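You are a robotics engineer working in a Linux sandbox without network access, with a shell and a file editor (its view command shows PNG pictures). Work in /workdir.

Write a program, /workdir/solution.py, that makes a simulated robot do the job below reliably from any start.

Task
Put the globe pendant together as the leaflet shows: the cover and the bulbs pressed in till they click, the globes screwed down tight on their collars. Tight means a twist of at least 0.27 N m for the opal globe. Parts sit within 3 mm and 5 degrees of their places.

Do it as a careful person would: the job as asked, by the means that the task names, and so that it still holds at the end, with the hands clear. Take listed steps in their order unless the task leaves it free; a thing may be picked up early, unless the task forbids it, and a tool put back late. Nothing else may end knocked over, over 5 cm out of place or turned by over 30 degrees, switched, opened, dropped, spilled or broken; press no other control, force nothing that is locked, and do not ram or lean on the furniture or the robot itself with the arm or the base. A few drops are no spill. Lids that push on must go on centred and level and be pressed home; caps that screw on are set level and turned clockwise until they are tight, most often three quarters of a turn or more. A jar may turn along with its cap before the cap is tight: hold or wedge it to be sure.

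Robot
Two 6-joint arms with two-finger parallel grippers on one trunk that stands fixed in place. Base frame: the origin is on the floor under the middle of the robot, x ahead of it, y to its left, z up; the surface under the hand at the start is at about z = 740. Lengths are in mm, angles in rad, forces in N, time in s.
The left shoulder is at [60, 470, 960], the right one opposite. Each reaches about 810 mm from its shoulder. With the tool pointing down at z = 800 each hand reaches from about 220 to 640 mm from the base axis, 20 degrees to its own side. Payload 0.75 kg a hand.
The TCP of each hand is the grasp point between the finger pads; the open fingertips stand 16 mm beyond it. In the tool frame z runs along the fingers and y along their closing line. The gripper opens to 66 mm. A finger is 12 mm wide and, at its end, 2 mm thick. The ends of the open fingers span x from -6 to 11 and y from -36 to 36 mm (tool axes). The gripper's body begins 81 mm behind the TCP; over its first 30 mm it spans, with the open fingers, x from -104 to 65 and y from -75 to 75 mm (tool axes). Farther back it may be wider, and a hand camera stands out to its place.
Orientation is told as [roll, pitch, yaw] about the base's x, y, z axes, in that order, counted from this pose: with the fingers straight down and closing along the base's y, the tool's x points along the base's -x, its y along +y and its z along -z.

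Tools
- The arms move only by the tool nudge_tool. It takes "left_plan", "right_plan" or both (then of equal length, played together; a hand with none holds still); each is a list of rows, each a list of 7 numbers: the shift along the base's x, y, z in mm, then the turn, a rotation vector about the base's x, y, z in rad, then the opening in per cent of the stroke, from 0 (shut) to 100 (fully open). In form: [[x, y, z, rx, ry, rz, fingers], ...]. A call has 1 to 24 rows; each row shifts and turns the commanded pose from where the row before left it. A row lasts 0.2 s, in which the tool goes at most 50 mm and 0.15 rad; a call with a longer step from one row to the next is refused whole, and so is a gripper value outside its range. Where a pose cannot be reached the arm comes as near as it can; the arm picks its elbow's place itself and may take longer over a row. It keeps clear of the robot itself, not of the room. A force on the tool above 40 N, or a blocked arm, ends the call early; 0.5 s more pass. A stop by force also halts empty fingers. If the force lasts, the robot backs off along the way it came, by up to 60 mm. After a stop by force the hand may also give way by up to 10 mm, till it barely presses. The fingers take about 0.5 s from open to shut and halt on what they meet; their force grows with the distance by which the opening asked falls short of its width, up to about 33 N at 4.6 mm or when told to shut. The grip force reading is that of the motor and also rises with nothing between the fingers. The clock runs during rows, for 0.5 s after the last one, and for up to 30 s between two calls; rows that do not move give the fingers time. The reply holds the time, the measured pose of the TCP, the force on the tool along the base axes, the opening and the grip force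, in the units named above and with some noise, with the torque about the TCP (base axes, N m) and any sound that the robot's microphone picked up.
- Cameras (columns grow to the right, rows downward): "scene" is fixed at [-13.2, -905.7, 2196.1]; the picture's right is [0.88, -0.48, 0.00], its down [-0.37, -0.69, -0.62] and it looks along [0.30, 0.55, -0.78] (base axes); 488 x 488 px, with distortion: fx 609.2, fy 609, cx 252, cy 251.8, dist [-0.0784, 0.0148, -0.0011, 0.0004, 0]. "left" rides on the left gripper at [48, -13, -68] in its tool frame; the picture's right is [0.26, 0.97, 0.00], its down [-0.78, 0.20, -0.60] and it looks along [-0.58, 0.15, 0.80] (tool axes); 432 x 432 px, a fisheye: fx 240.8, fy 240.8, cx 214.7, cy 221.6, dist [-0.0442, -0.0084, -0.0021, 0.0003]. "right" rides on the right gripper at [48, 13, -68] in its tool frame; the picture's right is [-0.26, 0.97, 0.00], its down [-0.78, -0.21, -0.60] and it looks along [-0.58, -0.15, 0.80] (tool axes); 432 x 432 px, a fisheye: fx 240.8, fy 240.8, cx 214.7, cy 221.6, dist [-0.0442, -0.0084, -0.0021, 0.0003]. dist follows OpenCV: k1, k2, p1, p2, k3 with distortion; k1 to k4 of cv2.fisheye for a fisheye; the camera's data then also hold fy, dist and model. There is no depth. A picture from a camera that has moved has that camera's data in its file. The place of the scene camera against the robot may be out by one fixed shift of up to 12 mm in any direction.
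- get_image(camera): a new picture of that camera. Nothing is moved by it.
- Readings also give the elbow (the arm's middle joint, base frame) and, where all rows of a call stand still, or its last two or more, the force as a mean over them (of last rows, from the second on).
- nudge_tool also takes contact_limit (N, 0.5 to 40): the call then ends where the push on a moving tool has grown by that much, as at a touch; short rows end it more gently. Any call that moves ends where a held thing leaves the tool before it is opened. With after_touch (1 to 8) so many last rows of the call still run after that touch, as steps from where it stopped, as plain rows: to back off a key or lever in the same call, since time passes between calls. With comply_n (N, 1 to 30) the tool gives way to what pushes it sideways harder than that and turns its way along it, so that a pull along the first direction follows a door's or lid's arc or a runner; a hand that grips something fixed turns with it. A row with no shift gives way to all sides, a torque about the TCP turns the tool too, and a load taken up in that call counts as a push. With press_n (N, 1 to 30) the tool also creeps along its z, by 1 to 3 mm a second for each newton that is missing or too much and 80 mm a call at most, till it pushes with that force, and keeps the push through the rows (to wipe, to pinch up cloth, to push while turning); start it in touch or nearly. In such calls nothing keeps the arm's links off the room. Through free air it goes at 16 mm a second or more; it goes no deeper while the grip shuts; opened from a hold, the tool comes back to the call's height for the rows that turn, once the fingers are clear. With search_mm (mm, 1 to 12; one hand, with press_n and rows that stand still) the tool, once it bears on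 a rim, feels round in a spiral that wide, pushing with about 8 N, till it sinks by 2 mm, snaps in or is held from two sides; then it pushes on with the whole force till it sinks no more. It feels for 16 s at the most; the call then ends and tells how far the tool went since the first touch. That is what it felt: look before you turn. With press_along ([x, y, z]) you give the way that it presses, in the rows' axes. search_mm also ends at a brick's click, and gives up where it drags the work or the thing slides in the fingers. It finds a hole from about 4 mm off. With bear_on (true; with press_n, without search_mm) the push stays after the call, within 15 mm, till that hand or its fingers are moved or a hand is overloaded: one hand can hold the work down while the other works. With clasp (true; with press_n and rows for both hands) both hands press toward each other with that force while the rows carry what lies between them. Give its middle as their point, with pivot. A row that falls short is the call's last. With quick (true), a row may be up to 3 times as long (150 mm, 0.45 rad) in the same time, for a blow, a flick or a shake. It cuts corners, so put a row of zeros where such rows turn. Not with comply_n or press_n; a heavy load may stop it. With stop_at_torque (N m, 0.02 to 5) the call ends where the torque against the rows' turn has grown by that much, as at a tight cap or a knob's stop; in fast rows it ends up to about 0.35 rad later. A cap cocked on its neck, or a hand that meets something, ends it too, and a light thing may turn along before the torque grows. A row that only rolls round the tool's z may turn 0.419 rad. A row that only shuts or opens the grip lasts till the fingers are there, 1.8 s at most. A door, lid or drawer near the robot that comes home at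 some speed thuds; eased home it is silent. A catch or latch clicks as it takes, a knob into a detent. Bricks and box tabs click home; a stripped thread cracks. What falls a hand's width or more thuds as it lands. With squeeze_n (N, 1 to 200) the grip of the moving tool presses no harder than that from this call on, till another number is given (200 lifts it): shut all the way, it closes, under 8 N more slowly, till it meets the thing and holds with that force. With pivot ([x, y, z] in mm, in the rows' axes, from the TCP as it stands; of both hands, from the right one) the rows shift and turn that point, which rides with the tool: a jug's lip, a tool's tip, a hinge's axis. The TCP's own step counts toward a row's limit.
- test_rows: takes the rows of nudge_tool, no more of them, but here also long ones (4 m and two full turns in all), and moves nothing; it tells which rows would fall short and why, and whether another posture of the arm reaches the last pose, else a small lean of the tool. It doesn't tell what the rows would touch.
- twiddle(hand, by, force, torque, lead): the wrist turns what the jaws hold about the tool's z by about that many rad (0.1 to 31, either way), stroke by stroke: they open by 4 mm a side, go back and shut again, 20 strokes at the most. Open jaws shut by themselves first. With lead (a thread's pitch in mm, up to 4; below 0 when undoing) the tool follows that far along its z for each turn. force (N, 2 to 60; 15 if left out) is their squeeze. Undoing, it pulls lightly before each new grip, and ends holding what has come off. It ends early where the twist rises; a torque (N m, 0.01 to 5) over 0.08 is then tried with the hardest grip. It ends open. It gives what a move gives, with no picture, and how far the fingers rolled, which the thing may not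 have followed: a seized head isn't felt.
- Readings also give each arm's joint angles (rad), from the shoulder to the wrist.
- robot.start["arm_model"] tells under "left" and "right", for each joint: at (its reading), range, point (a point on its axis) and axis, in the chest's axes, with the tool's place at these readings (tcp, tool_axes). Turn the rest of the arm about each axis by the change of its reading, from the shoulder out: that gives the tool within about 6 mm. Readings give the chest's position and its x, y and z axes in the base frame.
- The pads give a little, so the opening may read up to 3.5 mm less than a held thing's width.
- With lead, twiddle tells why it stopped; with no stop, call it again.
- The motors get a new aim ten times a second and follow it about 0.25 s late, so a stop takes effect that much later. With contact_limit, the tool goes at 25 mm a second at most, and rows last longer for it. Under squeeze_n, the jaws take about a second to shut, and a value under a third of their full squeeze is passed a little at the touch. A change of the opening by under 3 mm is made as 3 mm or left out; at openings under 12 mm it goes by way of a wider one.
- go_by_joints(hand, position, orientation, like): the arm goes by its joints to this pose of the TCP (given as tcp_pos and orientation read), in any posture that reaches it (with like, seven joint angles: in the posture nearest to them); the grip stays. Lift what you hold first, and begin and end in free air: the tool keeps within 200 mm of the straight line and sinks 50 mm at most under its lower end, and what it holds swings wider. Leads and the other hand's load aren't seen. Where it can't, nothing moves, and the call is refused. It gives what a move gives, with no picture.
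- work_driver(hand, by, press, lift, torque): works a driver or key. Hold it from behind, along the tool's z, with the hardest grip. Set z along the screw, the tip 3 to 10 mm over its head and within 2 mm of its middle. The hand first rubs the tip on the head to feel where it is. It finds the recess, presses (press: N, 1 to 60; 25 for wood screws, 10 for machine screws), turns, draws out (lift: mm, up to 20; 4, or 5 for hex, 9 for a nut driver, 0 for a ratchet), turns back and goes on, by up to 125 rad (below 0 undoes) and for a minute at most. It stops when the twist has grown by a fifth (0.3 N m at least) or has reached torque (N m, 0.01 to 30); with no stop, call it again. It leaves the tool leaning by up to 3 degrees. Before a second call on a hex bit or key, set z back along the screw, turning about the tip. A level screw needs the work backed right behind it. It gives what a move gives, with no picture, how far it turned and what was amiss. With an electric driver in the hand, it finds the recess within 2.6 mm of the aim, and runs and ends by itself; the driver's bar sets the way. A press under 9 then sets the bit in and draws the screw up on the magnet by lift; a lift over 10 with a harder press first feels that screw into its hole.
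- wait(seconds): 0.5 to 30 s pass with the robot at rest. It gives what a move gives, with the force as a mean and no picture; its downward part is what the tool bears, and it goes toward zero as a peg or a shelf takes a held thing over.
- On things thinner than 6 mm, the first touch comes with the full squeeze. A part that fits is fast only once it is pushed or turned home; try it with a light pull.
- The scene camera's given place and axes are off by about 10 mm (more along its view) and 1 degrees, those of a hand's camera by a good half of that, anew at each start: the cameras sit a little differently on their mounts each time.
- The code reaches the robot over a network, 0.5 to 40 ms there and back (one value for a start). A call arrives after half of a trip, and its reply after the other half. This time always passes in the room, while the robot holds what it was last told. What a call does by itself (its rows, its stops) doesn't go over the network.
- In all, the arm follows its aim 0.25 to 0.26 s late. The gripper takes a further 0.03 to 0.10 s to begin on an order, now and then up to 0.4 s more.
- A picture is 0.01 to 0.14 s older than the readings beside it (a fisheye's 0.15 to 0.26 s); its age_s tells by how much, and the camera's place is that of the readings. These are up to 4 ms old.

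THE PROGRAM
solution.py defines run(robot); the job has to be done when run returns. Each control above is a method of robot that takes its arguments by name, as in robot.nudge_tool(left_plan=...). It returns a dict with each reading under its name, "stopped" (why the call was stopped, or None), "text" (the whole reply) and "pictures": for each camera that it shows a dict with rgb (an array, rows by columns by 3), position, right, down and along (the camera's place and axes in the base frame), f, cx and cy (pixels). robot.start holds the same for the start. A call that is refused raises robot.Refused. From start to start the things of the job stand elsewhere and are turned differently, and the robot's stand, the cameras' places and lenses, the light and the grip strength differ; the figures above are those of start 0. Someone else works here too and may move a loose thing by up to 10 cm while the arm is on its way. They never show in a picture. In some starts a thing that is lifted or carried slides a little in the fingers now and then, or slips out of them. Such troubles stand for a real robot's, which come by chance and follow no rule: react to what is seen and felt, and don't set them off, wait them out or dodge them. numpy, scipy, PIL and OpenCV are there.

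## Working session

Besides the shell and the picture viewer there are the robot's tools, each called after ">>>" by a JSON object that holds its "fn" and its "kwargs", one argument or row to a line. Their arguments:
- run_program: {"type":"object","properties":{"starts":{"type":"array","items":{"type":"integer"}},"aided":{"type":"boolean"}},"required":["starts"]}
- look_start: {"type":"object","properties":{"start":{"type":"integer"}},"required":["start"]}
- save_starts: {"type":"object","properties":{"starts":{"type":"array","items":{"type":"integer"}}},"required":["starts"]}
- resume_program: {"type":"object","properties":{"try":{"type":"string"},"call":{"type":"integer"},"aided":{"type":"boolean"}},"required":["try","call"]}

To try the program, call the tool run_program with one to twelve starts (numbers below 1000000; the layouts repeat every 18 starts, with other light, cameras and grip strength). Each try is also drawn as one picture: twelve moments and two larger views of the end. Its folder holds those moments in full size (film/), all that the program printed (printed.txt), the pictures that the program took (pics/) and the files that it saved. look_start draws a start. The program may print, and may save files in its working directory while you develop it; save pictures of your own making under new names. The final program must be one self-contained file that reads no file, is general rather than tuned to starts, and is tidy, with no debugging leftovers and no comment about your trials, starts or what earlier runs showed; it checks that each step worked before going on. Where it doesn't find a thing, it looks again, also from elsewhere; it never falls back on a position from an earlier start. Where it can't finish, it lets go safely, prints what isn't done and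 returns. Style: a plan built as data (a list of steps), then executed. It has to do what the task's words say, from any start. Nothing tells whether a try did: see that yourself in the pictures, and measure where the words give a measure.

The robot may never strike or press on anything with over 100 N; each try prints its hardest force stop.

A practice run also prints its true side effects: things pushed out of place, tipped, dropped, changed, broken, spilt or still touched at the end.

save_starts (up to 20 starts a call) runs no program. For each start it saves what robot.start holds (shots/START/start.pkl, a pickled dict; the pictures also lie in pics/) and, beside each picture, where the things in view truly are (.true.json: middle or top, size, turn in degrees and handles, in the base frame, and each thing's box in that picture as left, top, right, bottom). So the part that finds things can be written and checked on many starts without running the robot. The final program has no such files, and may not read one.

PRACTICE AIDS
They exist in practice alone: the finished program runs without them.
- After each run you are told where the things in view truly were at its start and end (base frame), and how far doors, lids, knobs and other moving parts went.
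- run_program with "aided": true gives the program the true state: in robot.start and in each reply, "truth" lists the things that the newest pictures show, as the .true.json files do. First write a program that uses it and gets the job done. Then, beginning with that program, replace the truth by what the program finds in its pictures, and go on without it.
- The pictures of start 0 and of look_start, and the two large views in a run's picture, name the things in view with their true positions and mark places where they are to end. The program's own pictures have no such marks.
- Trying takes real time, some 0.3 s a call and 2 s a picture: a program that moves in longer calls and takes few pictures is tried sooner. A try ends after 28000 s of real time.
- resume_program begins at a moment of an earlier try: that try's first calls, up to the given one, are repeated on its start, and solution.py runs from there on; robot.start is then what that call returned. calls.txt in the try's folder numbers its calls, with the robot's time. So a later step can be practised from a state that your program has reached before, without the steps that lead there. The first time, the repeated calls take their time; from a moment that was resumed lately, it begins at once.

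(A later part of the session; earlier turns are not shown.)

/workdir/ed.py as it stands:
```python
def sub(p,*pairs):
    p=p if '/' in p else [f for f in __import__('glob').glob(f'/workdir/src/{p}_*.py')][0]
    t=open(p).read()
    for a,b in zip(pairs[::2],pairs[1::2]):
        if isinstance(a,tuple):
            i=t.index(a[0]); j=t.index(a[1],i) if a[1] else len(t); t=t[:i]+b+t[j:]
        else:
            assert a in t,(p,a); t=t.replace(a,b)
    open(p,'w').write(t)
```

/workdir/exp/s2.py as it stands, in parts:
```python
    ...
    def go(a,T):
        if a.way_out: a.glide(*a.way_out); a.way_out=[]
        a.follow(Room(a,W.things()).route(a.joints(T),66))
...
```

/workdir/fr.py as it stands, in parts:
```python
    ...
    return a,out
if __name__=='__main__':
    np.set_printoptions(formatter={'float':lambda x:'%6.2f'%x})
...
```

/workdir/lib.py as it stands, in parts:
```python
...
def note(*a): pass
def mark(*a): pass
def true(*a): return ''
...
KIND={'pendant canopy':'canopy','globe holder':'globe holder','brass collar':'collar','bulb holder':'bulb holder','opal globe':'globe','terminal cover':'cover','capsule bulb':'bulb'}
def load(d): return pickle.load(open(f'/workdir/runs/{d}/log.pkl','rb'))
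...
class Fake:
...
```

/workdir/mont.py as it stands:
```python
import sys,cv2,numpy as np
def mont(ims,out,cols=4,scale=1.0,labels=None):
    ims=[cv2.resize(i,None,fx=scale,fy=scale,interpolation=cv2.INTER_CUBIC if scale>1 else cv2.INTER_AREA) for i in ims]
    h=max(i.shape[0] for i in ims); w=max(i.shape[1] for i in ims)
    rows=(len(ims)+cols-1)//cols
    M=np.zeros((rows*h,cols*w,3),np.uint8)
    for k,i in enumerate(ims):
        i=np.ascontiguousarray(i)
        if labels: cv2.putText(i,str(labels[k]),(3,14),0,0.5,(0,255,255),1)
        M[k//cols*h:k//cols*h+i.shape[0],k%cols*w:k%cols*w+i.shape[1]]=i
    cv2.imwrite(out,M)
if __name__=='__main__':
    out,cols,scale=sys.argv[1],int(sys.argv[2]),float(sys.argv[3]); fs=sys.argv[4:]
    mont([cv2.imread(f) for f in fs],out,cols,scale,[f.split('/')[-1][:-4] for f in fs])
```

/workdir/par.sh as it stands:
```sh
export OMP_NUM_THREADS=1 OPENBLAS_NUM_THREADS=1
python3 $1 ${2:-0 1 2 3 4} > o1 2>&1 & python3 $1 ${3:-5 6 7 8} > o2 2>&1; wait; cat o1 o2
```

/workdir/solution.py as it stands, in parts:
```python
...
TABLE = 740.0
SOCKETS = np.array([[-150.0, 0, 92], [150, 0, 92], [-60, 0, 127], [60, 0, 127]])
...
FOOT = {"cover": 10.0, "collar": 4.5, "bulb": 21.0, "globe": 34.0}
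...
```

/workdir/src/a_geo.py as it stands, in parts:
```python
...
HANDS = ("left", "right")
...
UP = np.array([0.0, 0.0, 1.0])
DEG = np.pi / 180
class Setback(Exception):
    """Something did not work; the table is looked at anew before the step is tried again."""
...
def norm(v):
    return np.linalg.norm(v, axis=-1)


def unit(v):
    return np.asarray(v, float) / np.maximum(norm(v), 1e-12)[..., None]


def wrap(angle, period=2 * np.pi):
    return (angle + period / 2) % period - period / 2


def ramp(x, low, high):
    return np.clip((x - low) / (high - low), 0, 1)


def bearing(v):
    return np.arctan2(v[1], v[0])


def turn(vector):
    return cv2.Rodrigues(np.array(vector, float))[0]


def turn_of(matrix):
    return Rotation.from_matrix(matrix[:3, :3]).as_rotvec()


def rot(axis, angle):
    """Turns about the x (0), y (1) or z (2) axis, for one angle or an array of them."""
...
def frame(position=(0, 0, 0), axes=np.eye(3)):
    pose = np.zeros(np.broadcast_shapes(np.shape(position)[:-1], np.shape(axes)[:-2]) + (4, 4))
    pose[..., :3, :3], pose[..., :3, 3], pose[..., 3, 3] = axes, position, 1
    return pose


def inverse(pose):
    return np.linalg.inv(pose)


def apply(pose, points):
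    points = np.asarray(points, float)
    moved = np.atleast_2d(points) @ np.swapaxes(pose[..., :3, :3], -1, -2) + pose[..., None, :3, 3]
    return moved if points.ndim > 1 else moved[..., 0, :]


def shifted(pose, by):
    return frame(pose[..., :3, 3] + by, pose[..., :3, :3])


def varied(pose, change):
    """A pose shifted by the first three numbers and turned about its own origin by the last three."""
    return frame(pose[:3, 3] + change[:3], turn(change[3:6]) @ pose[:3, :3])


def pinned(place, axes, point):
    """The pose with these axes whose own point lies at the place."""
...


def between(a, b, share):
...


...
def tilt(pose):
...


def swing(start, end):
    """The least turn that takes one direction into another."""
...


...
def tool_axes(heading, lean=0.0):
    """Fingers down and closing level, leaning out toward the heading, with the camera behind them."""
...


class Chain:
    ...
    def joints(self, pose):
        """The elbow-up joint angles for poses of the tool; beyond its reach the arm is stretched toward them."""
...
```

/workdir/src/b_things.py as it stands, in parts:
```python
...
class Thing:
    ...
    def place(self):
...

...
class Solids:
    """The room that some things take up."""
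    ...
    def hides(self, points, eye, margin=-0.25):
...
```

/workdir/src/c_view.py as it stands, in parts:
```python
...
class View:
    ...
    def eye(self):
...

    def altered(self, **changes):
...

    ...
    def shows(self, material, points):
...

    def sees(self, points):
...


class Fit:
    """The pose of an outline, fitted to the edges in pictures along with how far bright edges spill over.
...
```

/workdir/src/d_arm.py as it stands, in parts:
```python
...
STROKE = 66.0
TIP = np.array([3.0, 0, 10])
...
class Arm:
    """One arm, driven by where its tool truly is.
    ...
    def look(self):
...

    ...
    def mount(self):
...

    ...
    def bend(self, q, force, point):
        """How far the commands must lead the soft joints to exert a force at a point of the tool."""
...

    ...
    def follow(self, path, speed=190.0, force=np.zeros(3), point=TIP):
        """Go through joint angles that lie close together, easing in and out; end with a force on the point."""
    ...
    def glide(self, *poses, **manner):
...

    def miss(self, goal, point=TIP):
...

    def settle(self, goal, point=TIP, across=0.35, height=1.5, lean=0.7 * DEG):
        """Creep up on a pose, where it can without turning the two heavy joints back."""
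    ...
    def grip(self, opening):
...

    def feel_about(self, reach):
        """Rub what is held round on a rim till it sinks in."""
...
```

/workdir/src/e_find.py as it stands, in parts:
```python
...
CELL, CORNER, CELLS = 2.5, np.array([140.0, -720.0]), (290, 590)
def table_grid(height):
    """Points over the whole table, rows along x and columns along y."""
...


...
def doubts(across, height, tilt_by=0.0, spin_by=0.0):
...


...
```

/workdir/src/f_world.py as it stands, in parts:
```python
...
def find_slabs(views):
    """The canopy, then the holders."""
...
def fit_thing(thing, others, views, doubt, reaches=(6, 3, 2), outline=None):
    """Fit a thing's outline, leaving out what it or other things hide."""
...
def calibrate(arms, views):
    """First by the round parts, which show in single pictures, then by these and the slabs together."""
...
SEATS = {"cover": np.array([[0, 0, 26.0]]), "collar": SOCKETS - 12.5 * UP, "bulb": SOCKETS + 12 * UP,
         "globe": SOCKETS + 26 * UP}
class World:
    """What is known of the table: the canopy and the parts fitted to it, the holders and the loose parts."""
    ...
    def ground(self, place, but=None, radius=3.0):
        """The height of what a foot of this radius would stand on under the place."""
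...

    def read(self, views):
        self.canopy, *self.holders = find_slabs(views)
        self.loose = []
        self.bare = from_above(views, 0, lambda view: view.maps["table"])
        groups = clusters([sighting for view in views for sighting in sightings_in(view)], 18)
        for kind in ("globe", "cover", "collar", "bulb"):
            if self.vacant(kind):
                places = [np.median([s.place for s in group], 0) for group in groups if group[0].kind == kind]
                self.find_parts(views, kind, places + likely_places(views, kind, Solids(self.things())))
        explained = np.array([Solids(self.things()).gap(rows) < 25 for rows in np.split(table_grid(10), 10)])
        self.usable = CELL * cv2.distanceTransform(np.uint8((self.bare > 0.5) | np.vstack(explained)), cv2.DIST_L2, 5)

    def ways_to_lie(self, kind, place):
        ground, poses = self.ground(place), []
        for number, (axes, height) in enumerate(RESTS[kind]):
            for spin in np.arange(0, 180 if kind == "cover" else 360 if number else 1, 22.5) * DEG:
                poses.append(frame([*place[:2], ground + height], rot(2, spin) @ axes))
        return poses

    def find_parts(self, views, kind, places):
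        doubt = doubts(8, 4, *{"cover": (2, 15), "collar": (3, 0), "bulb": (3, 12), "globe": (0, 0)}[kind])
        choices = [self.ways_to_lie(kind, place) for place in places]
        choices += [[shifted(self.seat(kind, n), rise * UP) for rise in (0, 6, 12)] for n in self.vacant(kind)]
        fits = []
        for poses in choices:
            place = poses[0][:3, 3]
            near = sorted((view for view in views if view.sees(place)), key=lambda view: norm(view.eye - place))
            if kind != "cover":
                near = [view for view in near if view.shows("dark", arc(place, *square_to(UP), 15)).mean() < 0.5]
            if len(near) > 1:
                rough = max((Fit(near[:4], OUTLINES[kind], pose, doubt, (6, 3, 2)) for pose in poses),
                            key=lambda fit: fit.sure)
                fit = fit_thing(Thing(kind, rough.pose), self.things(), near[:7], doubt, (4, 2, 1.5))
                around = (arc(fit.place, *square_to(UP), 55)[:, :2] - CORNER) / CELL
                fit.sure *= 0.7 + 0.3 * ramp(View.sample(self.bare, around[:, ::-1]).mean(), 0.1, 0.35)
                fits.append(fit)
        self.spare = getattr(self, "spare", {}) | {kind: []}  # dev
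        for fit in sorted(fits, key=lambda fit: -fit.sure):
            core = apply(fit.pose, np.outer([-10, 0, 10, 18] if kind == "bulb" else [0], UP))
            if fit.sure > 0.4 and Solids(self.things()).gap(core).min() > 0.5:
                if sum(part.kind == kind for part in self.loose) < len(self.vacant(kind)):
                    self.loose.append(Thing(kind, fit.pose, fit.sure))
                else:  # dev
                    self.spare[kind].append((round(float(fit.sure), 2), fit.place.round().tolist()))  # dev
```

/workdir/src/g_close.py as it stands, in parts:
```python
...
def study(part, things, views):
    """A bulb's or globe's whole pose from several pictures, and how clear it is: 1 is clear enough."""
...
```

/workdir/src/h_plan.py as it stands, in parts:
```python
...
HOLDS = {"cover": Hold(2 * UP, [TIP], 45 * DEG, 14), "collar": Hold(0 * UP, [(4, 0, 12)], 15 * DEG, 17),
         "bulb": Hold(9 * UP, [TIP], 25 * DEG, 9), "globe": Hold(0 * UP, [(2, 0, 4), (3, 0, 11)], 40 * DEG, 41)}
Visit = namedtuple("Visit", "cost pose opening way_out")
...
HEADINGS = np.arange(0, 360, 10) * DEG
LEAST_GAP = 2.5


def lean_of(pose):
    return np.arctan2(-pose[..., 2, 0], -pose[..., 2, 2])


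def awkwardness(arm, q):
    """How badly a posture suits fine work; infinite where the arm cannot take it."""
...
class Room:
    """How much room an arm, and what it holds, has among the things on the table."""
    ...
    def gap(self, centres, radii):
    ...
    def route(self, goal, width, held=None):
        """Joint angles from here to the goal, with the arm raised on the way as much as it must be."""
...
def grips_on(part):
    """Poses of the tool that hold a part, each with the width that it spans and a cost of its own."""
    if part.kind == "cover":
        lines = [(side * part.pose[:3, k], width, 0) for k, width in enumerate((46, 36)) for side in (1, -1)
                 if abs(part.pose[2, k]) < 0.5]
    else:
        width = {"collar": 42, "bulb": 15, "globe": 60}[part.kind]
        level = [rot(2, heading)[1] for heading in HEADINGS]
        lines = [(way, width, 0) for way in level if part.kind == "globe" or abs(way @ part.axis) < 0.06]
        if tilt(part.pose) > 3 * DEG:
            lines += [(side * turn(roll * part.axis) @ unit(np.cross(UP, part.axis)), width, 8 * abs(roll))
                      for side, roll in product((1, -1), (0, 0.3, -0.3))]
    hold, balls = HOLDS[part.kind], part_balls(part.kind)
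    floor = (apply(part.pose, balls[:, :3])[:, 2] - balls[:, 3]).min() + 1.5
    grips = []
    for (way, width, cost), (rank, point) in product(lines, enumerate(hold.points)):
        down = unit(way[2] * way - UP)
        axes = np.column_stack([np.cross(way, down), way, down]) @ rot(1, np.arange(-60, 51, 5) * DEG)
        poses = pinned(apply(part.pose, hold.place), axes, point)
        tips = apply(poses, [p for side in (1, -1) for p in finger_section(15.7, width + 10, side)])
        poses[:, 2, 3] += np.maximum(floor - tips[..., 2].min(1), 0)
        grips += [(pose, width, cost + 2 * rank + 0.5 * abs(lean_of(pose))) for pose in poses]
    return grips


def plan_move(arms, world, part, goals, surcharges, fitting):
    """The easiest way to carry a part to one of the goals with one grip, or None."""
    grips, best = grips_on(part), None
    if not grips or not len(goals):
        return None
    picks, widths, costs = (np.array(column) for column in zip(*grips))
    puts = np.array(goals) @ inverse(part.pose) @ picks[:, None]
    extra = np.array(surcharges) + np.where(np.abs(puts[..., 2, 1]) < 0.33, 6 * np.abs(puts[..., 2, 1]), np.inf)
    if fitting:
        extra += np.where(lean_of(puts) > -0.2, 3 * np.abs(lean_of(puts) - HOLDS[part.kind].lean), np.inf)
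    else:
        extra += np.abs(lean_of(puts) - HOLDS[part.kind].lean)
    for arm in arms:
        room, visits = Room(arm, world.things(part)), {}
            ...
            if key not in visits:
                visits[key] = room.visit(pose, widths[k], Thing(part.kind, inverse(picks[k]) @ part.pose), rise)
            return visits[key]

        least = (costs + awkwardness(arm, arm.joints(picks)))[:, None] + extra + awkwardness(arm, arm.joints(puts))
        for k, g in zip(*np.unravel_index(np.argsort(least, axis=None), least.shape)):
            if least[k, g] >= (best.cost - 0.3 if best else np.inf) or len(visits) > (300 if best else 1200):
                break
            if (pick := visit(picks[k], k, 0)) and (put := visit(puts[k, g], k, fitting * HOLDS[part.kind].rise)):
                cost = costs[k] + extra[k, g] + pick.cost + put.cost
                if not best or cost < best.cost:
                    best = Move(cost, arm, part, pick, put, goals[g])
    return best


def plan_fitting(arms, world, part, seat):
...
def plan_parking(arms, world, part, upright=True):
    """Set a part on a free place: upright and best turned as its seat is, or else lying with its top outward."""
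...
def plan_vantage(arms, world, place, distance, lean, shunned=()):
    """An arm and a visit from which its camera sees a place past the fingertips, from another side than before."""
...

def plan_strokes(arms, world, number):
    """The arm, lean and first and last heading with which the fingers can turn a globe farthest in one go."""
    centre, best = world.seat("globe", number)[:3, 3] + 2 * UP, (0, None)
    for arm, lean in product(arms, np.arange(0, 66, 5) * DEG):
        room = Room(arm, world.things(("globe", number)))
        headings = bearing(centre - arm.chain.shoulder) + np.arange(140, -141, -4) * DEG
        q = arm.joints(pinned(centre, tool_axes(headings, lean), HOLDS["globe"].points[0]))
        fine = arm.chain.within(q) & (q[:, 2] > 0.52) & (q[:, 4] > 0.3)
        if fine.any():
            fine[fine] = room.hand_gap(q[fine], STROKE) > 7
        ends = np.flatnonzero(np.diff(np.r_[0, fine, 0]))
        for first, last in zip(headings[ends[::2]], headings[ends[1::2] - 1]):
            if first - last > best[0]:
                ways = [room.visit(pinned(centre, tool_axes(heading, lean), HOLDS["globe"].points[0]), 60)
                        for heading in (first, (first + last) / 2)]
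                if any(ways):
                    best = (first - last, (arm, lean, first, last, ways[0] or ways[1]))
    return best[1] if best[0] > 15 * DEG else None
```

```bash
cd /workdir && python3 - <<'E'
from ed import sub
sub('h','[(2, 0, 4), (3, 0, 11)]','[(2, 0, 4), (5, 0, 11)]',
'''def lean_of(pose):''','''def moved_to(visit, pose):
    return visit._replace(pose=pose, way_out=[shifted(pose, (stop - visit.pose)[:3, 3]) for stop in visit.way_out])


def lean_of(pose):''',
('''        if tilt(part.pose) > 3 * DEG:''','''    hold, balls ='''),'''        if part.kind == "globe":
            lines += [(unit(way + slope * UP), width, 3) for way, slope in product(level, (-0.3, 0.3))]
        elif tilt(part.pose) > 3 * DEG:
            lines += [(side * turn(roll * part.axis) @ unit(np.cross(UP, part.axis)), width, 8 * abs(roll))
                      for side, roll in product((1, -1), (0, 0.3, -0.3))]
''',
('def plan_move','    picks, widths, costs'),'''def can_pick(arms, part, things):
    poses, widths, _ = zip(*grips_on(part))
    for arm in arms:
        room, cost = Room(arm, things), awkwardness(arm, arm.joints(np.array(poses)))
        for k in np.argsort(cost)[:np.isfinite(cost).sum()]:
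            visit = room.visit(poses[k], widths[k], Thing(part.kind, inverse(poses[k]) @ part.pose), PICK_RISE)
            if visit and visit.cost < 7:
                return True
    return False


def plan_move(arms, world, part, goals, surcharges, fitting):
    """The easiest way to carry a part to one of the goals with one grip, or None. A part in hand keeps its grip."""
    holder, best = next((arm for arm in arms if arm.held), None), None
    arms, grips = ([holder], [(holder.pose, holder.width + 2, 0)]) if holder else (arms, grips_on(part))
    if not grips or not len(goals):
        return None
''',
'''            if (pick := visit(picks[k], k, 0)) and (put := visit(puts[k, g], k, fitting * HOLDS[part.kind].rise)):''',
'''            pick = Visit(0, picks[k], 0, []) if holder else visit(picks[k], k, PICK_RISE)
            if pick and (put := visit(puts[k, g], k, HOLDS[part.kind].rise if fitting else PICK_RISE)):''',
'LEAST_GAP = 2.5\n','LEAST_GAP, PICK_RISE = 2.5, 12\n',
'''def plan_strokes(''','''def plan_pull(arm, world, way):
    """The visits at which an arm takes the inner stem on its side and, having drawn the canopy, lets it go."""
    stem = max(apply(world.canopy.pose, [[-60, 0, 45], [60, 0, 45]]), key=lambda place: arm.side * place[1])
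    poses = pinned(stem, tool_axes(*np.reshape(np.meshgrid(HEADINGS, np.arange(40, 71, 5) * DEG), (2, -1))), TIP)
    cost = awkwardness(arm, arm.joints(poses))
    rooms = [Room(arm, [*world.things(), Thing("canopy", shifted(world.canopy.pose, by))][1:]) for by in (0, way)]
    for k in np.argsort(cost)[:np.isfinite(cost).sum()]:
        visits = [room.visit(shifted(poses[k], by), 26) for room, by in zip(rooms, (0, way))]
        if all(visits) and max(visit.cost for visit in visits) < cost[k] + 3:
            return visits
    return None


def plan_strokes(''')
sub('f','''    def ways_to_lie(''','''    def has_changed(self, view, place, also=()):
        """Whether a picture shows something round a place where the table should be bare."""
        grid = table_grid(0)
        points = grid[(norm((grid - place)[..., :2]) < 75) & (self.bare > 0.85)]
        points = points[view.sees(points) & (view.shows("thing", points) > 0.7)] if len(points) else points
        return len(points) and np.sum(~Solids([*self.things(), *also]).hides(points, view.eye, 6)) * CELL ** 2 > 250

    def ways_to_lie(''',
'''        self.canopy, *self.holders = find_slabs(views)
        self.loose = []
''','''        canopy, *self.holders = find_slabs(views)
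        if self.canopy and canopy.pose[:, 0] @ self.canopy.pose[:, 0] < 0:
            canopy.pose = canopy.pose @ frame(axes=rot(2, np.pi))
        self.canopy, self.loose = canopy, []
''',
'''self.loose.append(Thing(kind, fit.pose, fit.sure))''','''self.loose.append(Thing(kind, self.at_rest(Thing(kind, fit.pose), fit.pose), fit.sure))''',
'''    def read(self, views):''','''    def at_rest(self, part, pose):
        """A part's measured pose, set upright and onto its ground if it nearly is so."""
        if tilt(pose) > 7 * DEG:
            return pose
        pose = frame(pose[:3, 3], swing(pose[:3, 2], UP) @ pose[:3, :3])
        foot = pose[:3, 3] - FOOT[part.kind] * UP
        drop = min((foot[2] - self.ground(foot + 4 * UP, part, radius) for radius in (1, 5, 14)), key=abs)
        return shifted(pose, -drop * UP) if abs(drop) < 3 else pose

    def read(self, views):''')
E
cat > src/i_bench.py <<'E'
# ------------------------------------------------------------------------------------- looking about and carrying

# Where a hand hovers to survey its half of the table: x, y outward, heading and lean in degrees. It rests at the last.
SURVEY = [(270, 500, -80, -10), (310, 60, 0, -10), (420, 110, -30, 20), (350, 230, -20, -20), (560, 230, -70, 5),
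          (595, 380, -80, -10), (610, 480, -20, 0), (560, 470, -110, -20), (400, 480, 10, -15), (300, 420, 50, -10)]
ELSEWHERE = np.array([(0, 0, 0, 0), (-15, 15, 25, 10), (10, -10, -25, 15), (0, 0, 10, 25)])


def survey_pose(arm, x, y, heading, lean):
    return frame([x, arm.side * y, TABLE + 225], tool_axes(arm.side * heading * DEG, lean * DEG))


class Bench:
    """Both arms at the table. One works at a time, while the other rests at its own side."""

    def __init__(self, robot):
        self.arms = [Arm(robot, hand) for hand in HANDS]
        self.busy, self.world, self.views, self.surveys = list(self.arms), World(), [], 0

    def withdraw(self, arm):
        way, arm.way_out = arm.way_out, []
        for stop in way:
            if stop[2, 3] > arm.pose[2, 3] + 3:
                arm.glide(stop, speed=110)

    def travel(self, arm, pose):
        self.withdraw(arm)
        arm.follow(Room(arm, self.world.things()).route(arm.joints(pose), arm.width, arm.held))

    def rest(self, but=None):
        for arm in [arm for arm in self.busy if arm is not but]:
            self.travel(arm, survey_pose(arm, *SURVEY[-1]))
            self.busy.remove(arm)

    def look_from(self, arm, pose):
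        self.rest(but=arm)
        self.busy = [arm]
        self.travel(arm, pose)
        return arm.look()

    def open_wide(self, arm):
        self.withdraw(arm)
        if arm.opening < STROKE:
            arm.grip(STROKE)

    def survey(self):
        """Look over the whole table, each time from somewhat different places."""
        stops = SURVEY + ELSEWHERE[self.surveys % len(ELSEWHERE)]
        self.surveys += 1
        self.rest()
        for arm in self.arms:
            self.open_wide(arm)
        self.views = [self.look_from(arm, survey_pose(arm, *stop)) for arm in self.arms for stop in stops]
        if not self.world.canopy:
            calibrate(self.arms, self.views)
        self.world.read(self.views)
        mark("world", [a.errors.copy() for a in self.arms], [(t.kind, t.pose, t.sure) for t in self.world.things()], self.world.bare, list(self.world.fitted))  # dev
        note("SURVEY", *[f"\n    {t.kind} {t.place} t{tilt(t.pose) / DEG:.0f} s{t.sure:.2f}" for t in self.world.things()[:3] + self.world.loose])  # dev

    def spot_again(self, part, view):
        """Correct a loose part's place by a new picture."""
        fit = fit_thing(part, self.world.things(), [view], doubts(4, 1, 1, 3), (20, 10, 5, 3, 2))
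        note("spot", part.kind, fit.place - part.place, fit.sure, fit.seen, fit.support)  # dev
        if fit.support < 0.4 or norm(fit.place - part.place) > 9 or self.world.has_changed(view, part.place):
            raise Setback(f"things round a {part.kind} have moved")
        part.pose = frame(fit.place, fit.pose[:3, :3] if part.kind == "cover" else part.pose[:3, :3])

    def spot_canopy(self, view, also=(), leeway=3.0):
        """The canopy's pose as this picture has it."""
        canopy, things = self.world.canopy, [*self.world.things(), *also]
        fit = max((fit_thing(canopy, things, [view], doubts(leeway, 2, 0.7, leeway / 2), reaches)
                   for reaches in ((8, 4, 2, 2), (16, 10, 5, 3, 2), (32, 20, 12, 6, 3, 2))), key=lambda fit: fit.sure)
        note("canopy", fit.place - canopy.place, turn_of(fit.pose @ inverse(canopy.pose)) / DEG, fit.sure, fit.seen)  # dev
        mark("canopy", canopy.pose, fit.pose, [(t.kind, t.pose) for t in things])  # dev
        if fit.sure < 0.3:
            raise Setback("the canopy is no longer where it was")
        canopy.pose = frame([*fit.place[:2], TABLE], rot(2, bearing(fit.pose[:, 0])))
        return fit.pose

    def spot_held(self, arm, view):
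        """Find how the part sits in the fingers, where it may have slid."""
        view, held, outline = view.altered(pose=arm.mount()), arm.held, DETAILS[arm.held.kind]
        doubt = np.r_[2, 0.5, 2, (1.5 + 4 * np.abs(held.axis) * (held.kind == "bulb")) * DEG]
        old = Fit([view], outline, held.pose, 0 * doubt, (2,))
        fit = Fit([view], outline, held.pose, doubt, (10, 5, 3, 2))
        if fit.support < 0.6:
            for x, z, angle in product((-5, 0, 5), (-5, 0, 5), (-0.25, 0, 0.25)):
                other = Fit([view], outline, varied(held.pose, [x, 0, z, 0, angle, 0]), 4 * doubt, (12, 6, 3, 2))
                fit = other if other.sure > fit.sure + 0.05 else fit
        note("held", fit.place - held.place, turn_of(fit.pose @ inverse(held.pose)) / DEG, fit.sure, fit.support, old.hits, fit.hits, "w", arm.width)  # dev
        mark("held", held.kind, held.pose, fit.pose)  # dev
        if fit.support < 0.3:
            raise Setback(f"the {held.kind} does not show in the hand")
        if fit.sure > min(held.sure, 1.15 * old.sure + 0.03):
            arm.held = Thing(held.kind, fit.pose, fit.sure)
        return Thing(held.kind, arm.pose @ arm.held.pose)

    def inspect(self, part):
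        """Look at a bulb or globe from low down, from as many sides as it takes to tell how it is turned."""
        distance, least = {"bulb": (45, 2), "globe": (75, 1)}[part.kind]
        far = [view for view in self.views if part.kind == "globe" and view.sees(part.place)]
        far, views = sorted(far, key=lambda view: norm(view.eye - part.place))[:4], []
        while len(views) < 4:
            arm, visit = plan_vantage(self.arms, self.world, part.place, distance, 45 * DEG, [v.eye for v in views])
            if not arm:
                break
            self.spot_again(part, self.look_from(arm, visit.way_out[1]))
            self.open_wide(arm)
            arm.way_out = visit.way_out
            arm.glide(visit.way_out[0], visit.pose)
            views.append(arm.look())
            self.spot_again(part, views[-1])
            pose, clearness = study(part, self.world.things(), views + far)
            part.pose = self.world.at_rest(part, pose)
            note("inspect", part.kind, part.place, "t%.0f y%.0f" % (tilt(pose) / DEG, bearing(pose[:, 0]) / DEG), clearness, true(part.kind, part.place))  # dev
            if clearness > 1 and len(views) >= least + (clearness < 6 and part.kind == "globe"):
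                break
        part.inspected = True

    def pick(self, move):
        arm, part = move.arm, move.part
        held, visit = inverse(move.pick.pose) @ part.pose, move.pick
        note("PICK", arm.hand, part.kind, part.place, "cost", move.cost, "lean %.0f->%.0f" % (lean_of(visit.pose) / DEG, lean_of(move.put.pose) / DEG), "open", visit.opening)  # dev
        self.spot_again(part, self.look_from(arm, visit.way_out[1]))
        arm.grip(visit.opening)
        arm.way_out = moved_to(visit, part.pose @ inverse(held)).way_out
        arm.glide(shifted(arm.way_out[0], 4 * UP), speed=110)
        arm.settle(arm.way_out[0], across=0.8, height=2.5)
        self.spot_again(part, arm.look())
        visit = moved_to(visit, part.pose @ inverse(held))
        arm.glide(between(visit.way_out[0], visit.pose, 0.3), shifted(visit.pose, 1.5 * UP), speed=50)
        arm.settle(visit.pose, across=0.6, height=1.0)
        arm.grip(0)
        note("gripped", arm.width, arm.miss(visit.pose)[:3], true(part.kind, part.place))  # dev
        if not any(-6 < arm.width - width < 2 for width in WIDTHS[part.kind]):
            arm.grip(visit.opening)
            raise Setback(f"the fingers did not take the {part.kind}")
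        self.world.loose.remove(part)
        arm.held = Thing(part.kind, inverse(arm.pose) @ part.pose, 0.0)
        arm.held.pose[1, 3] = 0
        self.withdraw(arm)
        self.spot_held(arm, arm.look())

    def lower(self, arm, goal, point):
        """Go down toward a pose in short steps till the hand gets there or is held up; tell how far is left."""
        left = -arm.miss(goal, point)[2]
        while left > 0.8:
            step = min(left, 4.5)
            arm.glide(shifted(goal, (left - step) * UP), speed=25)
            before, left = left, -arm.miss(goal, point)[2]
            note("   lower", arm.miss(goal, point)[:3], arm.force)  # dev
            if before - left < 0.3 * step:
                break
        return left

    def release(self, arm, visit):
        if arm.strain.any():
            arm.glide(arm.pose, speed=40)
        arm.held, arm.way_out = None, moved_to(visit, arm.pose).way_out
        arm.grip(visit.opening)
        self.withdraw(arm)

    def put_down(self, move):
        arm, visit = move.arm, move.put
        view = self.look_from(arm, visit.way_out[1])
        part = self.spot_held(arm, view)
        if self.world.has_changed(view, move.goal[:3, 3], [part]):
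            self.world.usable[norm((table_grid(0) - move.goal[:3, 3])[..., :2]) < 110] = 0
            raise Setback("the free place is no longer free")
        axes = swing((visit.pose @ arm.held.pose)[:3, 2], move.goal[:3, 2]) @ visit.pose[:3, :3]
        goal = pinned(move.goal[:3, 3], axes, arm.held.place)
        arm.way_out = moved_to(visit, goal).way_out
        arm.glide(arm.way_out[0], shifted(goal, 9 * UP), speed=80)
        arm.settle(shifted(goal, 5 * UP), across=1.5)
        self.lower(arm, shifted(goal, -2 * UP), arm.held.place)
        part.pose = arm.pose @ arm.held.pose
        part.pose[2, 3] = move.goal[2, 3]
        self.release(arm, visit)
        self.world.loose.append(part)
        self.spot_again(part, arm.look())
        note("PARKED", part.kind, part.place, true(part.kind, part.place))  # dev

    def carry(self, move):
        """Carry a part to a free place; one that has not been inspected is inspected instead."""
        if move.part.kind in ("bulb", "globe") and not move.part.inspected:
            self.inspect(move.part)
        else:
            self.pick(move)
            self.put_down(move)

    def free_hands(self):
        """After a setback: set down what a hand still holds, or else let go and draw back."""
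        for arm in self.arms:
            if arm.held and arm.width > min(WIDTHS[arm.held.kind]) / 2:
                self.withdraw(arm)
                part = Thing(arm.held.kind, arm.pose @ arm.held.pose)
                move = plan_parking([arm], self.world, part) or plan_parking([arm], self.world, part, False)
                if not move:
                    raise Setback(f"there is no place to set the {part.kind} down")
                self.put_down(move)
            elif arm.opening == 0:
                arm.held = None
                arm.grip(arm.width + 12)
            self.withdraw(arm)
E
cat > src/j_job.py <<'E'
# ----------------------------------------------------------------------------------------------------- the job

THREAD_TURN, THREAD_DROP = 745 * DEG, 4.5


class Job(Bench):
    def __init__(self, robot):
        super().__init__(robot)
        self.to_pull, self.turned = list(self.arms), np.zeros(len(SOCKETS))

    def first_parking(self, parts, upright=True):
        return next(filter(None, (plan_parking(self.arms, self.world, part, upright) for part in parts)), None)

    def draw_canopy(self):
        """Draw one side of the canopy a little toward the robot, or first clear a part out of its way."""
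        world, way = self.world, np.array([-28.0, 0, 0])
        swept = Solids([Thing("canopy", shifted(world.canopy.pose, 0.9 * len(self.to_pull) * way))])
        in_way = [part for part in world.loose if swept.gap(part.place) < max(WIDTHS[part.kind]) / 2 + 12]
        if move := self.first_parking(in_way):
            return self.carry(move)
        arm = self.to_pull[0] if self.to_pull and not in_way else None
        if not arm or not (visits := plan_pull(arm, world, way)):
            if arm and (move := self.first_parking(part for part in world.loose if swept.gap(part.place) < 70)):
                return self.carry(move)
            raise Setback("a part is out of reach")
        self.to_pull.remove(arm)
        self.spot_canopy(self.look_from(arm, visits[0].way_out[1]))
        arm.grip(visits[0].opening)
        arm.way_out = visits[0].way_out
        arm.glide(arm.way_out[0], visits[0].pose, speed=60)
        arm.settle(visits[0].pose, across=1)
        arm.grip(0)
        stem = apply(inverse(world.canopy.pose) @ arm.pose, TIP)
        for share in np.minimum(np.arange(1, 13) / 5, 1):
            arm.glide(shifted(visits[0].pose, share * way), speed=30, force=np.array([-7.0, 0, 0]) * share ** 0.3)
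            arm.strain = arm.bend(arm.q, [-7.0, 0, 0], TIP) if share == 1 else arm.strain
            note("   pull", arm.miss(visits[1].pose)[:3], arm.force, arm.width, true("canopy", world.canopy.place))  # dev
            if arm.miss(visits[1].pose)[0] > -2:
                break
        arm.glide(arm.pose, speed=40)
        pivot = apply(world.canopy.pose, [-2.6 * stem[0], 0, 0])
        spin = bearing(apply(arm.pose, TIP) - pivot) - bearing(apply(world.canopy.pose, stem) - pivot)
        world.canopy.pose = pinned(apply(arm.pose, TIP), rot(2, spin) @ world.canopy.pose[:3, :3], stem)
        self.release(arm, visits[1])
        self.spot_canopy(arm.look(), leeway=10)
        note("PULLED", world.canopy.place, bearing(world.canopy.pose[:, 0]) / DEG, true("canopy", world.canopy.place))  # dev

    def make_room(self):
        """Bring parts to the front that the hands could not reach past the canopy when their turn comes."""
        world, order = self.world, list(SEATS)
        for _ in range(24):
            stranded = [part for part in world.loose if not can_pick(self.arms, part, [
                world.canopy, *world.holders, *(Thing(kind, world.seat(kind, number))
                                                for kind in order[:order.index(part.kind) + 1]
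                                                for number in range(len(SEATS[kind])))])]
            moves = [plan_parking(self.arms, world, part) for part in stranded]
            move = min(filter(None, moves), key=lambda move: move.pick.cost, default=None)
            note("stranded", [(p.kind, p.place, m and round(float(m.pick.cost), 1)) for p, m in zip(stranded, moves)])  # dev
            if self.to_pull and (len(self.to_pull) == 1 or not all(move and move.pick.cost < 8 for move in moves)):
                self.draw_canopy()
            elif move:
                self.carry(move)
            else:
                return

    def next_move(self, kind, number):
        """The next move toward filling a seat, and whether it goes to the seat; else it goes to a free place."""
        world, seat = self.world, self.world.seat(kind, number)
        parts = [part for part in world.loose if part.kind == kind]
        parts = [part for part in parts if norm(part.place - seat[:3, 3]) < 25] or parts
        parts.sort(key=lambda part: -part.place[1] * seat[1, 3])
        if not parts:
            raised = [part for part in world.loose if part.kind == "globe" and part.place[2] > TABLE + 38]
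            if self.surveys > 1 and (move := self.first_parking(raised)):
                return move, False
            raise Setback(f"no {kind} was found")
        on_seat = [part for part in world.loose if part.kind != kind and norm(part.place - seat[:3, 3]) < 45]
        if move := self.first_parking(on_seat):
            return move, False
        if moves := list(filter(None, (plan_fitting(self.arms, world, part, seat) for part in parts))):
            return min(moves, key=lambda move: max(move.cost, 5) - 2 * move.part.inspected), True
        for part in sorted(parts, key=lambda part: not part.inspected):
            move = plan_parking(self.arms, world, part)
            if move and (tilt(part.pose) > 0.2 or norm(move.goal[:3, 3] - part.place) > 40):
                return move, False
        near = [other for place in [*(part.place for part in parts), seat[:3, 3]]
                for other in sorted(world.loose, key=lambda other: norm(other.place - place))
                if 0 < norm(other.place - place) < 130]
        return (self.first_parking([part for part in parts if tilt(part.pose) > 0.5], upright=False)
                or self.first_parking(near)), False

    def fetch(self, kind, number):
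        """End with a part in a hand that can take it to the seat."""
        for _ in range(16):
            move, to_seat = self.next_move(kind, number)
            if not move:
                self.draw_canopy()
            elif to_seat and (move.part.inspected or kind in ("cover", "collar")):
                self.pick(move)
                return move
            else:
                self.carry(move)
        raise Setback(f"no {kind} could be brought to its place")

    def aim(self, arm, view, planned, number):
        """The pose of the tool that seats the held part, by one picture of both; it is near the planned one."""
        kind = arm.held.kind
        seat = self.spot_canopy(view, [self.spot_held(arm, view)]) @ frame(SEATS[kind][number])
        axes = swing((planned @ arm.held.pose)[:3, 2], UP) @ planned[:3, :3]
        if kind in ("cover", "bulb"):
            axes = rot(2, wrap(bearing(seat[:, 0]) - bearing(axes @ arm.held.pose[:3, 0]), np.pi)) @ axes
        if norm(turn_of(axes @ planned[:3, :3].T)) > 17 * DEG:
            raise Setback(f"the {kind} has turned in the fingers")
        mark("aim", kind, number, seat, arm.pose, arm.held.pose)  # dev
        return pinned(seat[:3, 3], axes, arm.held.place)

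    def push(self, arm, goal, point, force):
        """Bear down on the held part; tell how far it still is over its seat."""
        arm.glide(shifted(goal, -arm.miss(goal, point)[2] * UP), speed=25, force=-force * UP, point=point)
        note("   push", force, arm.miss(goal, point)[:3], arm.force, arm.heard, true(arm.held.kind, apply(goal, arm.held.place)))  # dev
        return -arm.miss(goal, point)[2]

    def enter(self, arm, goal, point, search):
        """Let the held part down from just over its seat; tell whether it went in."""
        kind = arm.held.kind
        depth, force = {"cover": (9, 6), "collar": (9, 2), "bulb": (5, 6), "globe": (6.3, 5)}[kind]
        arm.glide(shifted(goal, (HOLDS[kind].rise + 5) * UP), speed=50)
        arm.settle(shifted(goal, (HOLDS[kind].rise + 3) * UP), point)
        if self.lower(arm, goal, point) < depth or min(self.push(arm, goal, point, f) for f in (force / 2, force)) < depth:
            return True
        if search:
            arm.feel_about(search)
            note("   SEARCH", arm.miss(goal, point)[:3], REC.log[-1][2]["text"].split("\n")[0][:200], true(kind, apply(goal, arm.held.place)))  # dev
        return -arm.miss(goal, point)[2] < depth

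    def press_home(self, arm, goal, point):
        goal = shifted(goal, -arm.miss(goal, point)[:3] * [1, 1, 0])
        for force in (9, 13, 16, 19, 22, 25, 28):
            if "snap" not in arm.heard:
                try:
                    self.push(arm, goal, point, force)
                except Setback:
                    break
        return "snap" in arm.heard

    def check_seat(self, view, kind, number, height=0.0):
        """Make sure by a picture that a part is on its seat, or at most so high over it."""
        seat = self.spot_canopy(view, leeway=6) @ frame(SEATS[kind][number])
        others = self.world.things((kind, number))
        fit = max((fit_thing(Thing(kind, shifted(seat, rise * UP)), others, [view], doubts(1, 4, 2, 2), (8, 4, 2))
                   for rise in (0, 4, 9)), key=lambda fit: fit.sure)
        off = fit.place - seat[:3, 3]
        note("CHECK", kind, number, off, "tilt", tilt(fit.pose) / DEG, fit.support, fit.seen, true(kind, seat[:3, 3]))  # dev
        if fit.support < 0.3 or norm(off[:2]) > 3 or off[2] > height + 2.5:
            self.world.fitted.remove((kind, number))
            raise Setback(f"the {kind} does not sit right")

    def fit(self, kind, number):
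        """Fetch a part and set it on its seat; press it home if it is one that clicks."""
        if (kind, number) in self.world.fitted:
            return
        move = self.fetch(kind, number)
        arm, visit = move.arm, move.put
        goal = self.aim(arm, self.look_from(arm, visit.way_out[1]), visit.pose, number)
        for search in (0, 3, 5):
            arm.way_out, arm.heard = moved_to(visit, goal).way_out, ""
            arm.glide(arm.way_out[0], speed=80)
            arm.settle(shifted(arm.way_out[0], -4 * UP), across=1, height=2)
            goal = self.aim(arm, arm.look(), visit.pose, number)
            foot = apply(arm.held.pose, -FOOT[kind] * UP)
            if self.enter(arm, goal, foot, search) and (kind in ("collar", "globe") or self.press_home(arm, goal, foot)):
                break
            arm.glide(arm.pose, speed=40)
        else:
            raise Setback(f"the {kind} did not go in")
        self.world.fitted.append((kind, number))
        self.turned[number] = 0
        self.release(arm, visit)
        self.check_seat(arm.look(), kind, number, THREAD_DROP * (kind == "globe"))

    def stroke(self, arm, number, pose_for, first, last):
        """Turn the gripped globe from one heading toward the other; tell whether it got tight."""
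        heading = first
        while heading > last + 0.01:
            step = min(heading - last, (20 if self.turned[number] < THREAD_TURN - 70 * DEG else 4) * DEG)
            path = [pose_for(heading - share * step) for share in (0.33, 0.67, 1)]
            arm.glide(*path, force=-3 * UP, point=HOLDS["globe"].points[0])
            heading -= step
            self.turned[number] += step
            note("   turn %.0f" % (self.turned[number] / DEG), arm.moment[2], arm.width, arm.force, true("globe", self.world.seat("globe", number)[:3, 3]))  # dev
            # The reading includes the wrist's friction, so it must go well beyond what counts as tight.
            if arm.moment[2] > 0.75 - 0.25 * ramp(self.turned[number], THREAD_TURN + 2, THREAD_TURN + 5):
                return True
            if arm.width < 53.5:
                break
        return False

    def screw(self, number):
        """Screw a globe down, stroke by stroke, till a fresh grip too finds it tight."""
        self.fit("globe", number)
        if not (plan := plan_strokes(self.arms, self.world, number)):
            raise Setback("there is no room to turn the globe")
        arm, lean, first, last, visit = plan
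        point = HOLDS["globe"].points[0]
        centre = apply(self.spot_canopy(self.look_from(arm, visit.way_out[1])), SEATS["globe"][number])

        def pose_for(heading):
            height = THREAD_DROP * ramp(self.turned[number], THREAD_TURN, 0)
            return pinned(centre + height * UP, tool_axes(heading, lean), point)

        def heading_of(pose):
            return (first + last) / 2 + wrap(bearing(pose[:, 1]) - np.pi / 2 - (first + last) / 2)

        def swing_to(heading):
            arm.glide(*map(pose_for, np.linspace(heading_of(arm.pose), heading, 20)), speed=150)
            arm.settle(pose_for(heading), point, across=0.7)

        arm.grip(STROKE)
        arm.way_out = moved_to(visit, pose_for(heading_of(visit.pose))).way_out
        arm.glide(shifted(arm.way_out[0], 8 * UP), speed=80)
        arm.glide(pose_for(heading_of(visit.pose)), speed=50)
        tight = 0
        while tight < 2:
            if self.turned[number] > 2.5 * THREAD_TURN:
                self.world.fitted.remove(("globe", number))
                raise Setback("the globe does not get tight")
            swing_to(first)
            arm.grip(0)
            if arm.width < 52:
                raise Setback("the fingers did not take the globe")
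            tight += self.stroke(arm, number, pose_for, first, last)
            arm.glide(arm.pose, speed=60)
            arm.grip(STROKE)
        swing_to(heading_of(visit.pose))
        self.withdraw(arm)
        self.check_seat(arm.look(), "globe", number)

    def stand_clear(self):
        self.free_hands()
        self.rest()

    def attempt(self, step):
        """Do a step, looking at the table anew after each setback; tell whether it was done."""
        for count in range(7):
            try:
                if count and step.action is not Job.stand_clear:
                    self.free_hands()
                    self.survey()
                note("STEP", step.words)  # dev
                step.action(self, *step.arguments)
                return True
            except Setback as setback:
                note("SETBACK", setback)  # dev
                print(f"While trying to {step.words}: {setback}.")
        return False


Step = namedtuple("Step", "words action arguments", defaults=[()])
STAND_CLEAR = Step("take the hands clear", Job.stand_clear)
PLAN = [
    Step("find the parts", Job.survey),
    Step("bring the parts within reach", Job.make_room),
    Step("press the cover on", Job.fit, ("cover", 0)),
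    *(Step(f"set collar {n + 1} on", Job.fit, ("collar", n)) for n in range(4)),
    *(Step(f"press bulb {n + 1} in", Job.fit, ("bulb", n)) for n in range(4)),
    *(step for n in range(4) for step in (Step(f"set globe {n + 1} on", Job.fit, ("globe", n)),
                                          Step(f"screw globe {n + 1} tight", Job.screw, (n,)))),
    STAND_CLEAR,
]


def run(robot):
    job = Job(robot)
    for index, step in enumerate(PLAN):
        if not job.attempt(step):
            job.attempt(STAND_CLEAR)
            print("Not done: " + "; ".join(step.words for step in PLAN[index:-1] or PLAN[-1:]) + ".")
            return
    print("The pendant is put together.")
E
python3 - <<'E'
from ed import sub
sub('b','''"globe": 34.0}
''','''"globe": 34.0}
WIDTHS = {"cover": (46, 36, 20), "collar": (42,), "bulb": (15,), "globe": (60,)}
''')
sub('h','enumerate((46, 36))','enumerate(WIDTHS["cover"])','''        width = {"collar": 42, "bulb": 15, "globe": 60}[part.kind]
        level = [rot(2, heading)[1] for heading in HEADINGS]''','''        width, level = WIDTHS[part.kind][0], rot(2, HEADINGS)[:, 1]''')
E
cat > tp.py <<'E'
from lib import *
TT=pickle.load(open('truth.pkl','rb')); st=pickle.load(open('shots/0/start.pkl','rb'))
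def tw(s):
    W=World(); rng=np.random.default_rng(s)
    for t in TT[s%18]:
        k=KIND.get(t['name']); p=np.array(t['centre']); R=rot(2,t['yaw']*DEG)
        if not k: continue
        if k in('collar','globe'): R=np.eye(3)
        if t['tilt']>3: R=rot(2,rng.uniform(0,7))@rot(0,t['tilt']*DEG)@rot(2,rng.uniform(0,7))
        if k=='globe': p=p+2*R[:,2]
        if k=='collar': p[2]+=.5
        if k in FOOT: W.loose.append(Thing(k,frame(p,R)))
        elif k=='canopy': W.canopy=Thing(k,frame([*p[:2],740],rot(2,np.pi)@R))
        else: W.holders.append(Thing(k,frame([*p[:2],740],R)))
    g=table_grid(0); W.usable=np.minimum(g[...,0]-170,600-abs(g[...,1])); return W
def d(m): return f'{m.arm.hand[0]}{lean_of(m.pick.pose)/DEG:.0f}/{m.cost:.0f}'
class Sim(Job):
    o=''
    def inspect(s,p): p.inspected=True
    def pick(s,m): s.world.loose.remove(m.part)
    def put_down(s,m): s.world.loose.append(Thing(m.part.kind,m.goal)); s.o+=f' [{m.part.kind[:3]} {d(m)}]'
    def look_from(s,a,p):
        c=s.world.canopy; c.pose=shifted(c.pose,[-20,0,0]); s.o+=' PULL'; raise StopIteration
    def draw_canopy(s):
        try: Job.draw_canopy(s)
        except StopIteration: pass
if __name__=='__main__':
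 for s in map(int,sys.argv[1:]):
    J=Sim(Fake(st)); W=J.world=tw(s); t0=time.time(); J.o=f'{s}:'
    try:
        J.make_room()
        for k in FOOT:
            J.o+=f' |'
            for n in range(len(SEATS[k])):
                m=J.fetch(k,n); J.o+=' '+d(m); W.fitted.append((k,n))
                if k=='globe':
                    p=plan_strokes(J.arms,W,n); J.o+=f'({p[1]/DEG:.0f}:{(p[2]-p[3])/DEG:.0f})' if p else '(NONE)'
    except Setback as e: J.o+=' FAIL '+str(e)
    print(J.o,'t%.0f'%(time.time()-t0),flush=True)
E
sh par.sh tp.py "0 1 2 3 4 5 6 7 8" "9 10 11 12 13 14 15 16 17"
```

```text
0: PULL PULL | [cov r45/7] l50/5 | r15/0 l15/1 r15/0 l35/2 | r25/1 l-40/3 r25/1 r45/3 | r35/1(0:280) l-40/2(0:280) l-25/1(40:152) l25/1(30:152) t8
1: [cov l10/2] PULL PULL | r50/5 | r15/1 l15/1 r15/1 l40/4 | r25/1 l25/1 r25/1 r45/3 | r20/4(0:280) l25/2(0:280) l40/2(40:136) FAIL a part is out of reach t12
2: | l50/8 | r15/0 l15/1 l30/2 l15/1 | r25/1 l25/1 r35/2 [bul r-0/1] l20/1 | r30/1(25:152) l30/1(20:160) l40/1(45:96) l35/1(40:136) t6
3: | l50/5 | l15/1 r25/1 l10/0 l20/1 | l15/1 r25/1 [bul r30/1] l25/1 r50/4 | l25/2(0:280) l40/1(35:112) l20/1(0:280) l35/1(30:104) t6
4: | [cov r-0/2] r50/6 | r15/1 l15/1 r20/1 [glo l15/1] l35/2 | r25/1 r50/4 r25/1 r40/2 | r30/1(25:152) l30/1(40:144) [glo l15/1] r35/1(40:128) l40/1(45:80) t11
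5: [col l-0/1] [bul l15/2] PULL PULL | r50/7 | r10/0 l15/0 r45/5 [glo l10/1] l15/1 | r5/1 l20/1 r25/1 r25/1 | r-20/2(0:280) l25/2(0:280) l45/2(0:280) l35/1(40:136) t13
6: | [cov r-0/2] r50/6 | r15/1 l25/1 r25/1 l40/3 | r25/1 l45/5 r25/1 r-40/4 | r40/2(20:160) l35/1(45:112) [glo l20/1] r35/1(45:120) l-50/10(50:72) t9
7: [col l40/6] | [cov r25/3] [col l15/2] [col l15/2] [col l15/2] [col l15/2] [col l15/2] [col l15/2] [col l15/2] [col l15/2] [col l15/2] [col l15/2] [col l15/2] [col l15/2] [col l15/2] [col l15/2] [col l15/2] FAIL no cover could be brought to its place t5
8: | l50/6 | r15/0 l5/1 [bul r15/0] r25/1 [bul r5/2] r50/4 | r25/0 l25/1 r25/1 [bul r-0/1] l-25/7 | l50/3(0:280) l25/2(0:280) l30/4(45:120) l20/1(20:160) t21
9: [glo l10/1] PULL PULL | [cov l35/6] l50/5 | r15/1 l35/3 l15/1 l10/0 | r25/1 [bul r5/3] l20/1 r30/1 r60/6 | l35/1(30:148) l20/2(0:280) l40/1(30:160) l25/1(0:280) t9
10: [col r5/1] [glo l-35/6] [glo l10/3] PULL PULL | [cov r15/5] r50/5 | r10/1 l30/2 r35/2 l15/1 | r20/1 r40/2 r25/1 r-35/6 | r15/1(0:280) l25/2(0:280) r25/1(0:280) l35/1(40:136) t14
11: | l50/5 | r30/1 l15/1 l30/2 l15/0 | r30/2 l25/1 r45/4 [bul r-0/1] l20/1 | r35/1(40:96) l20/1(0:280) l40/1(45:104) l30/1(5:176) t7
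12: | [cov r-5/2] l50/5 | r15/3 l20/1 l45/3 [glo l10/1] l30/2 | r25/1 l40/3 r25/1 r50/3 | r15/1(0:280) l35/1(40:112) r35/1(40:120) l40/1(45:96) t10
13: [col r15/0] PULL PULL | r50/6 | r15/1 l35/3 r15/0 [glo l-0/1] l15/1 | r25/1 [bul r25/2] l10/1 r25/1 FAIL no bulb was found t6
14: | r50/7 | r15/0 l35/2 r15/1 r35/2 | r25/1 l35/2 r25/1 r35/2 | r20/1(20:160) l40/1(45:80) [glo l15/1] r35/1(45:136) l55/4(45:68) t6
15: | [cov r-0/1] r50/6 | r25/2 l35/2 r20/1 r35/2 | r25/1 r45/4 r25/0 r35/2 | r40/2(20:160) l-20/3(45:80) [glo l40/2] r35/1(40:136) l55/4(40:72) t7
16: [col l15/1] PULL PULL | [cov r45/5] l50/7 | r5/1 l15/1 r10/0 l10/0 | r20/1 r50/5 r15/1 r35/1 | l50/3(0:280) l20/1(0:280) l35/1(5:184) l30/2(0:280) t8
17: | r50/5 | r15/1 l10/0 r15/1 l25/1 | r25/1 r45/3 r25/1 r30/1 | [glo l15/1] r20/1(0:280) l25/2(0:280) l50/3(0:280) l40/1(45:120) t7
```

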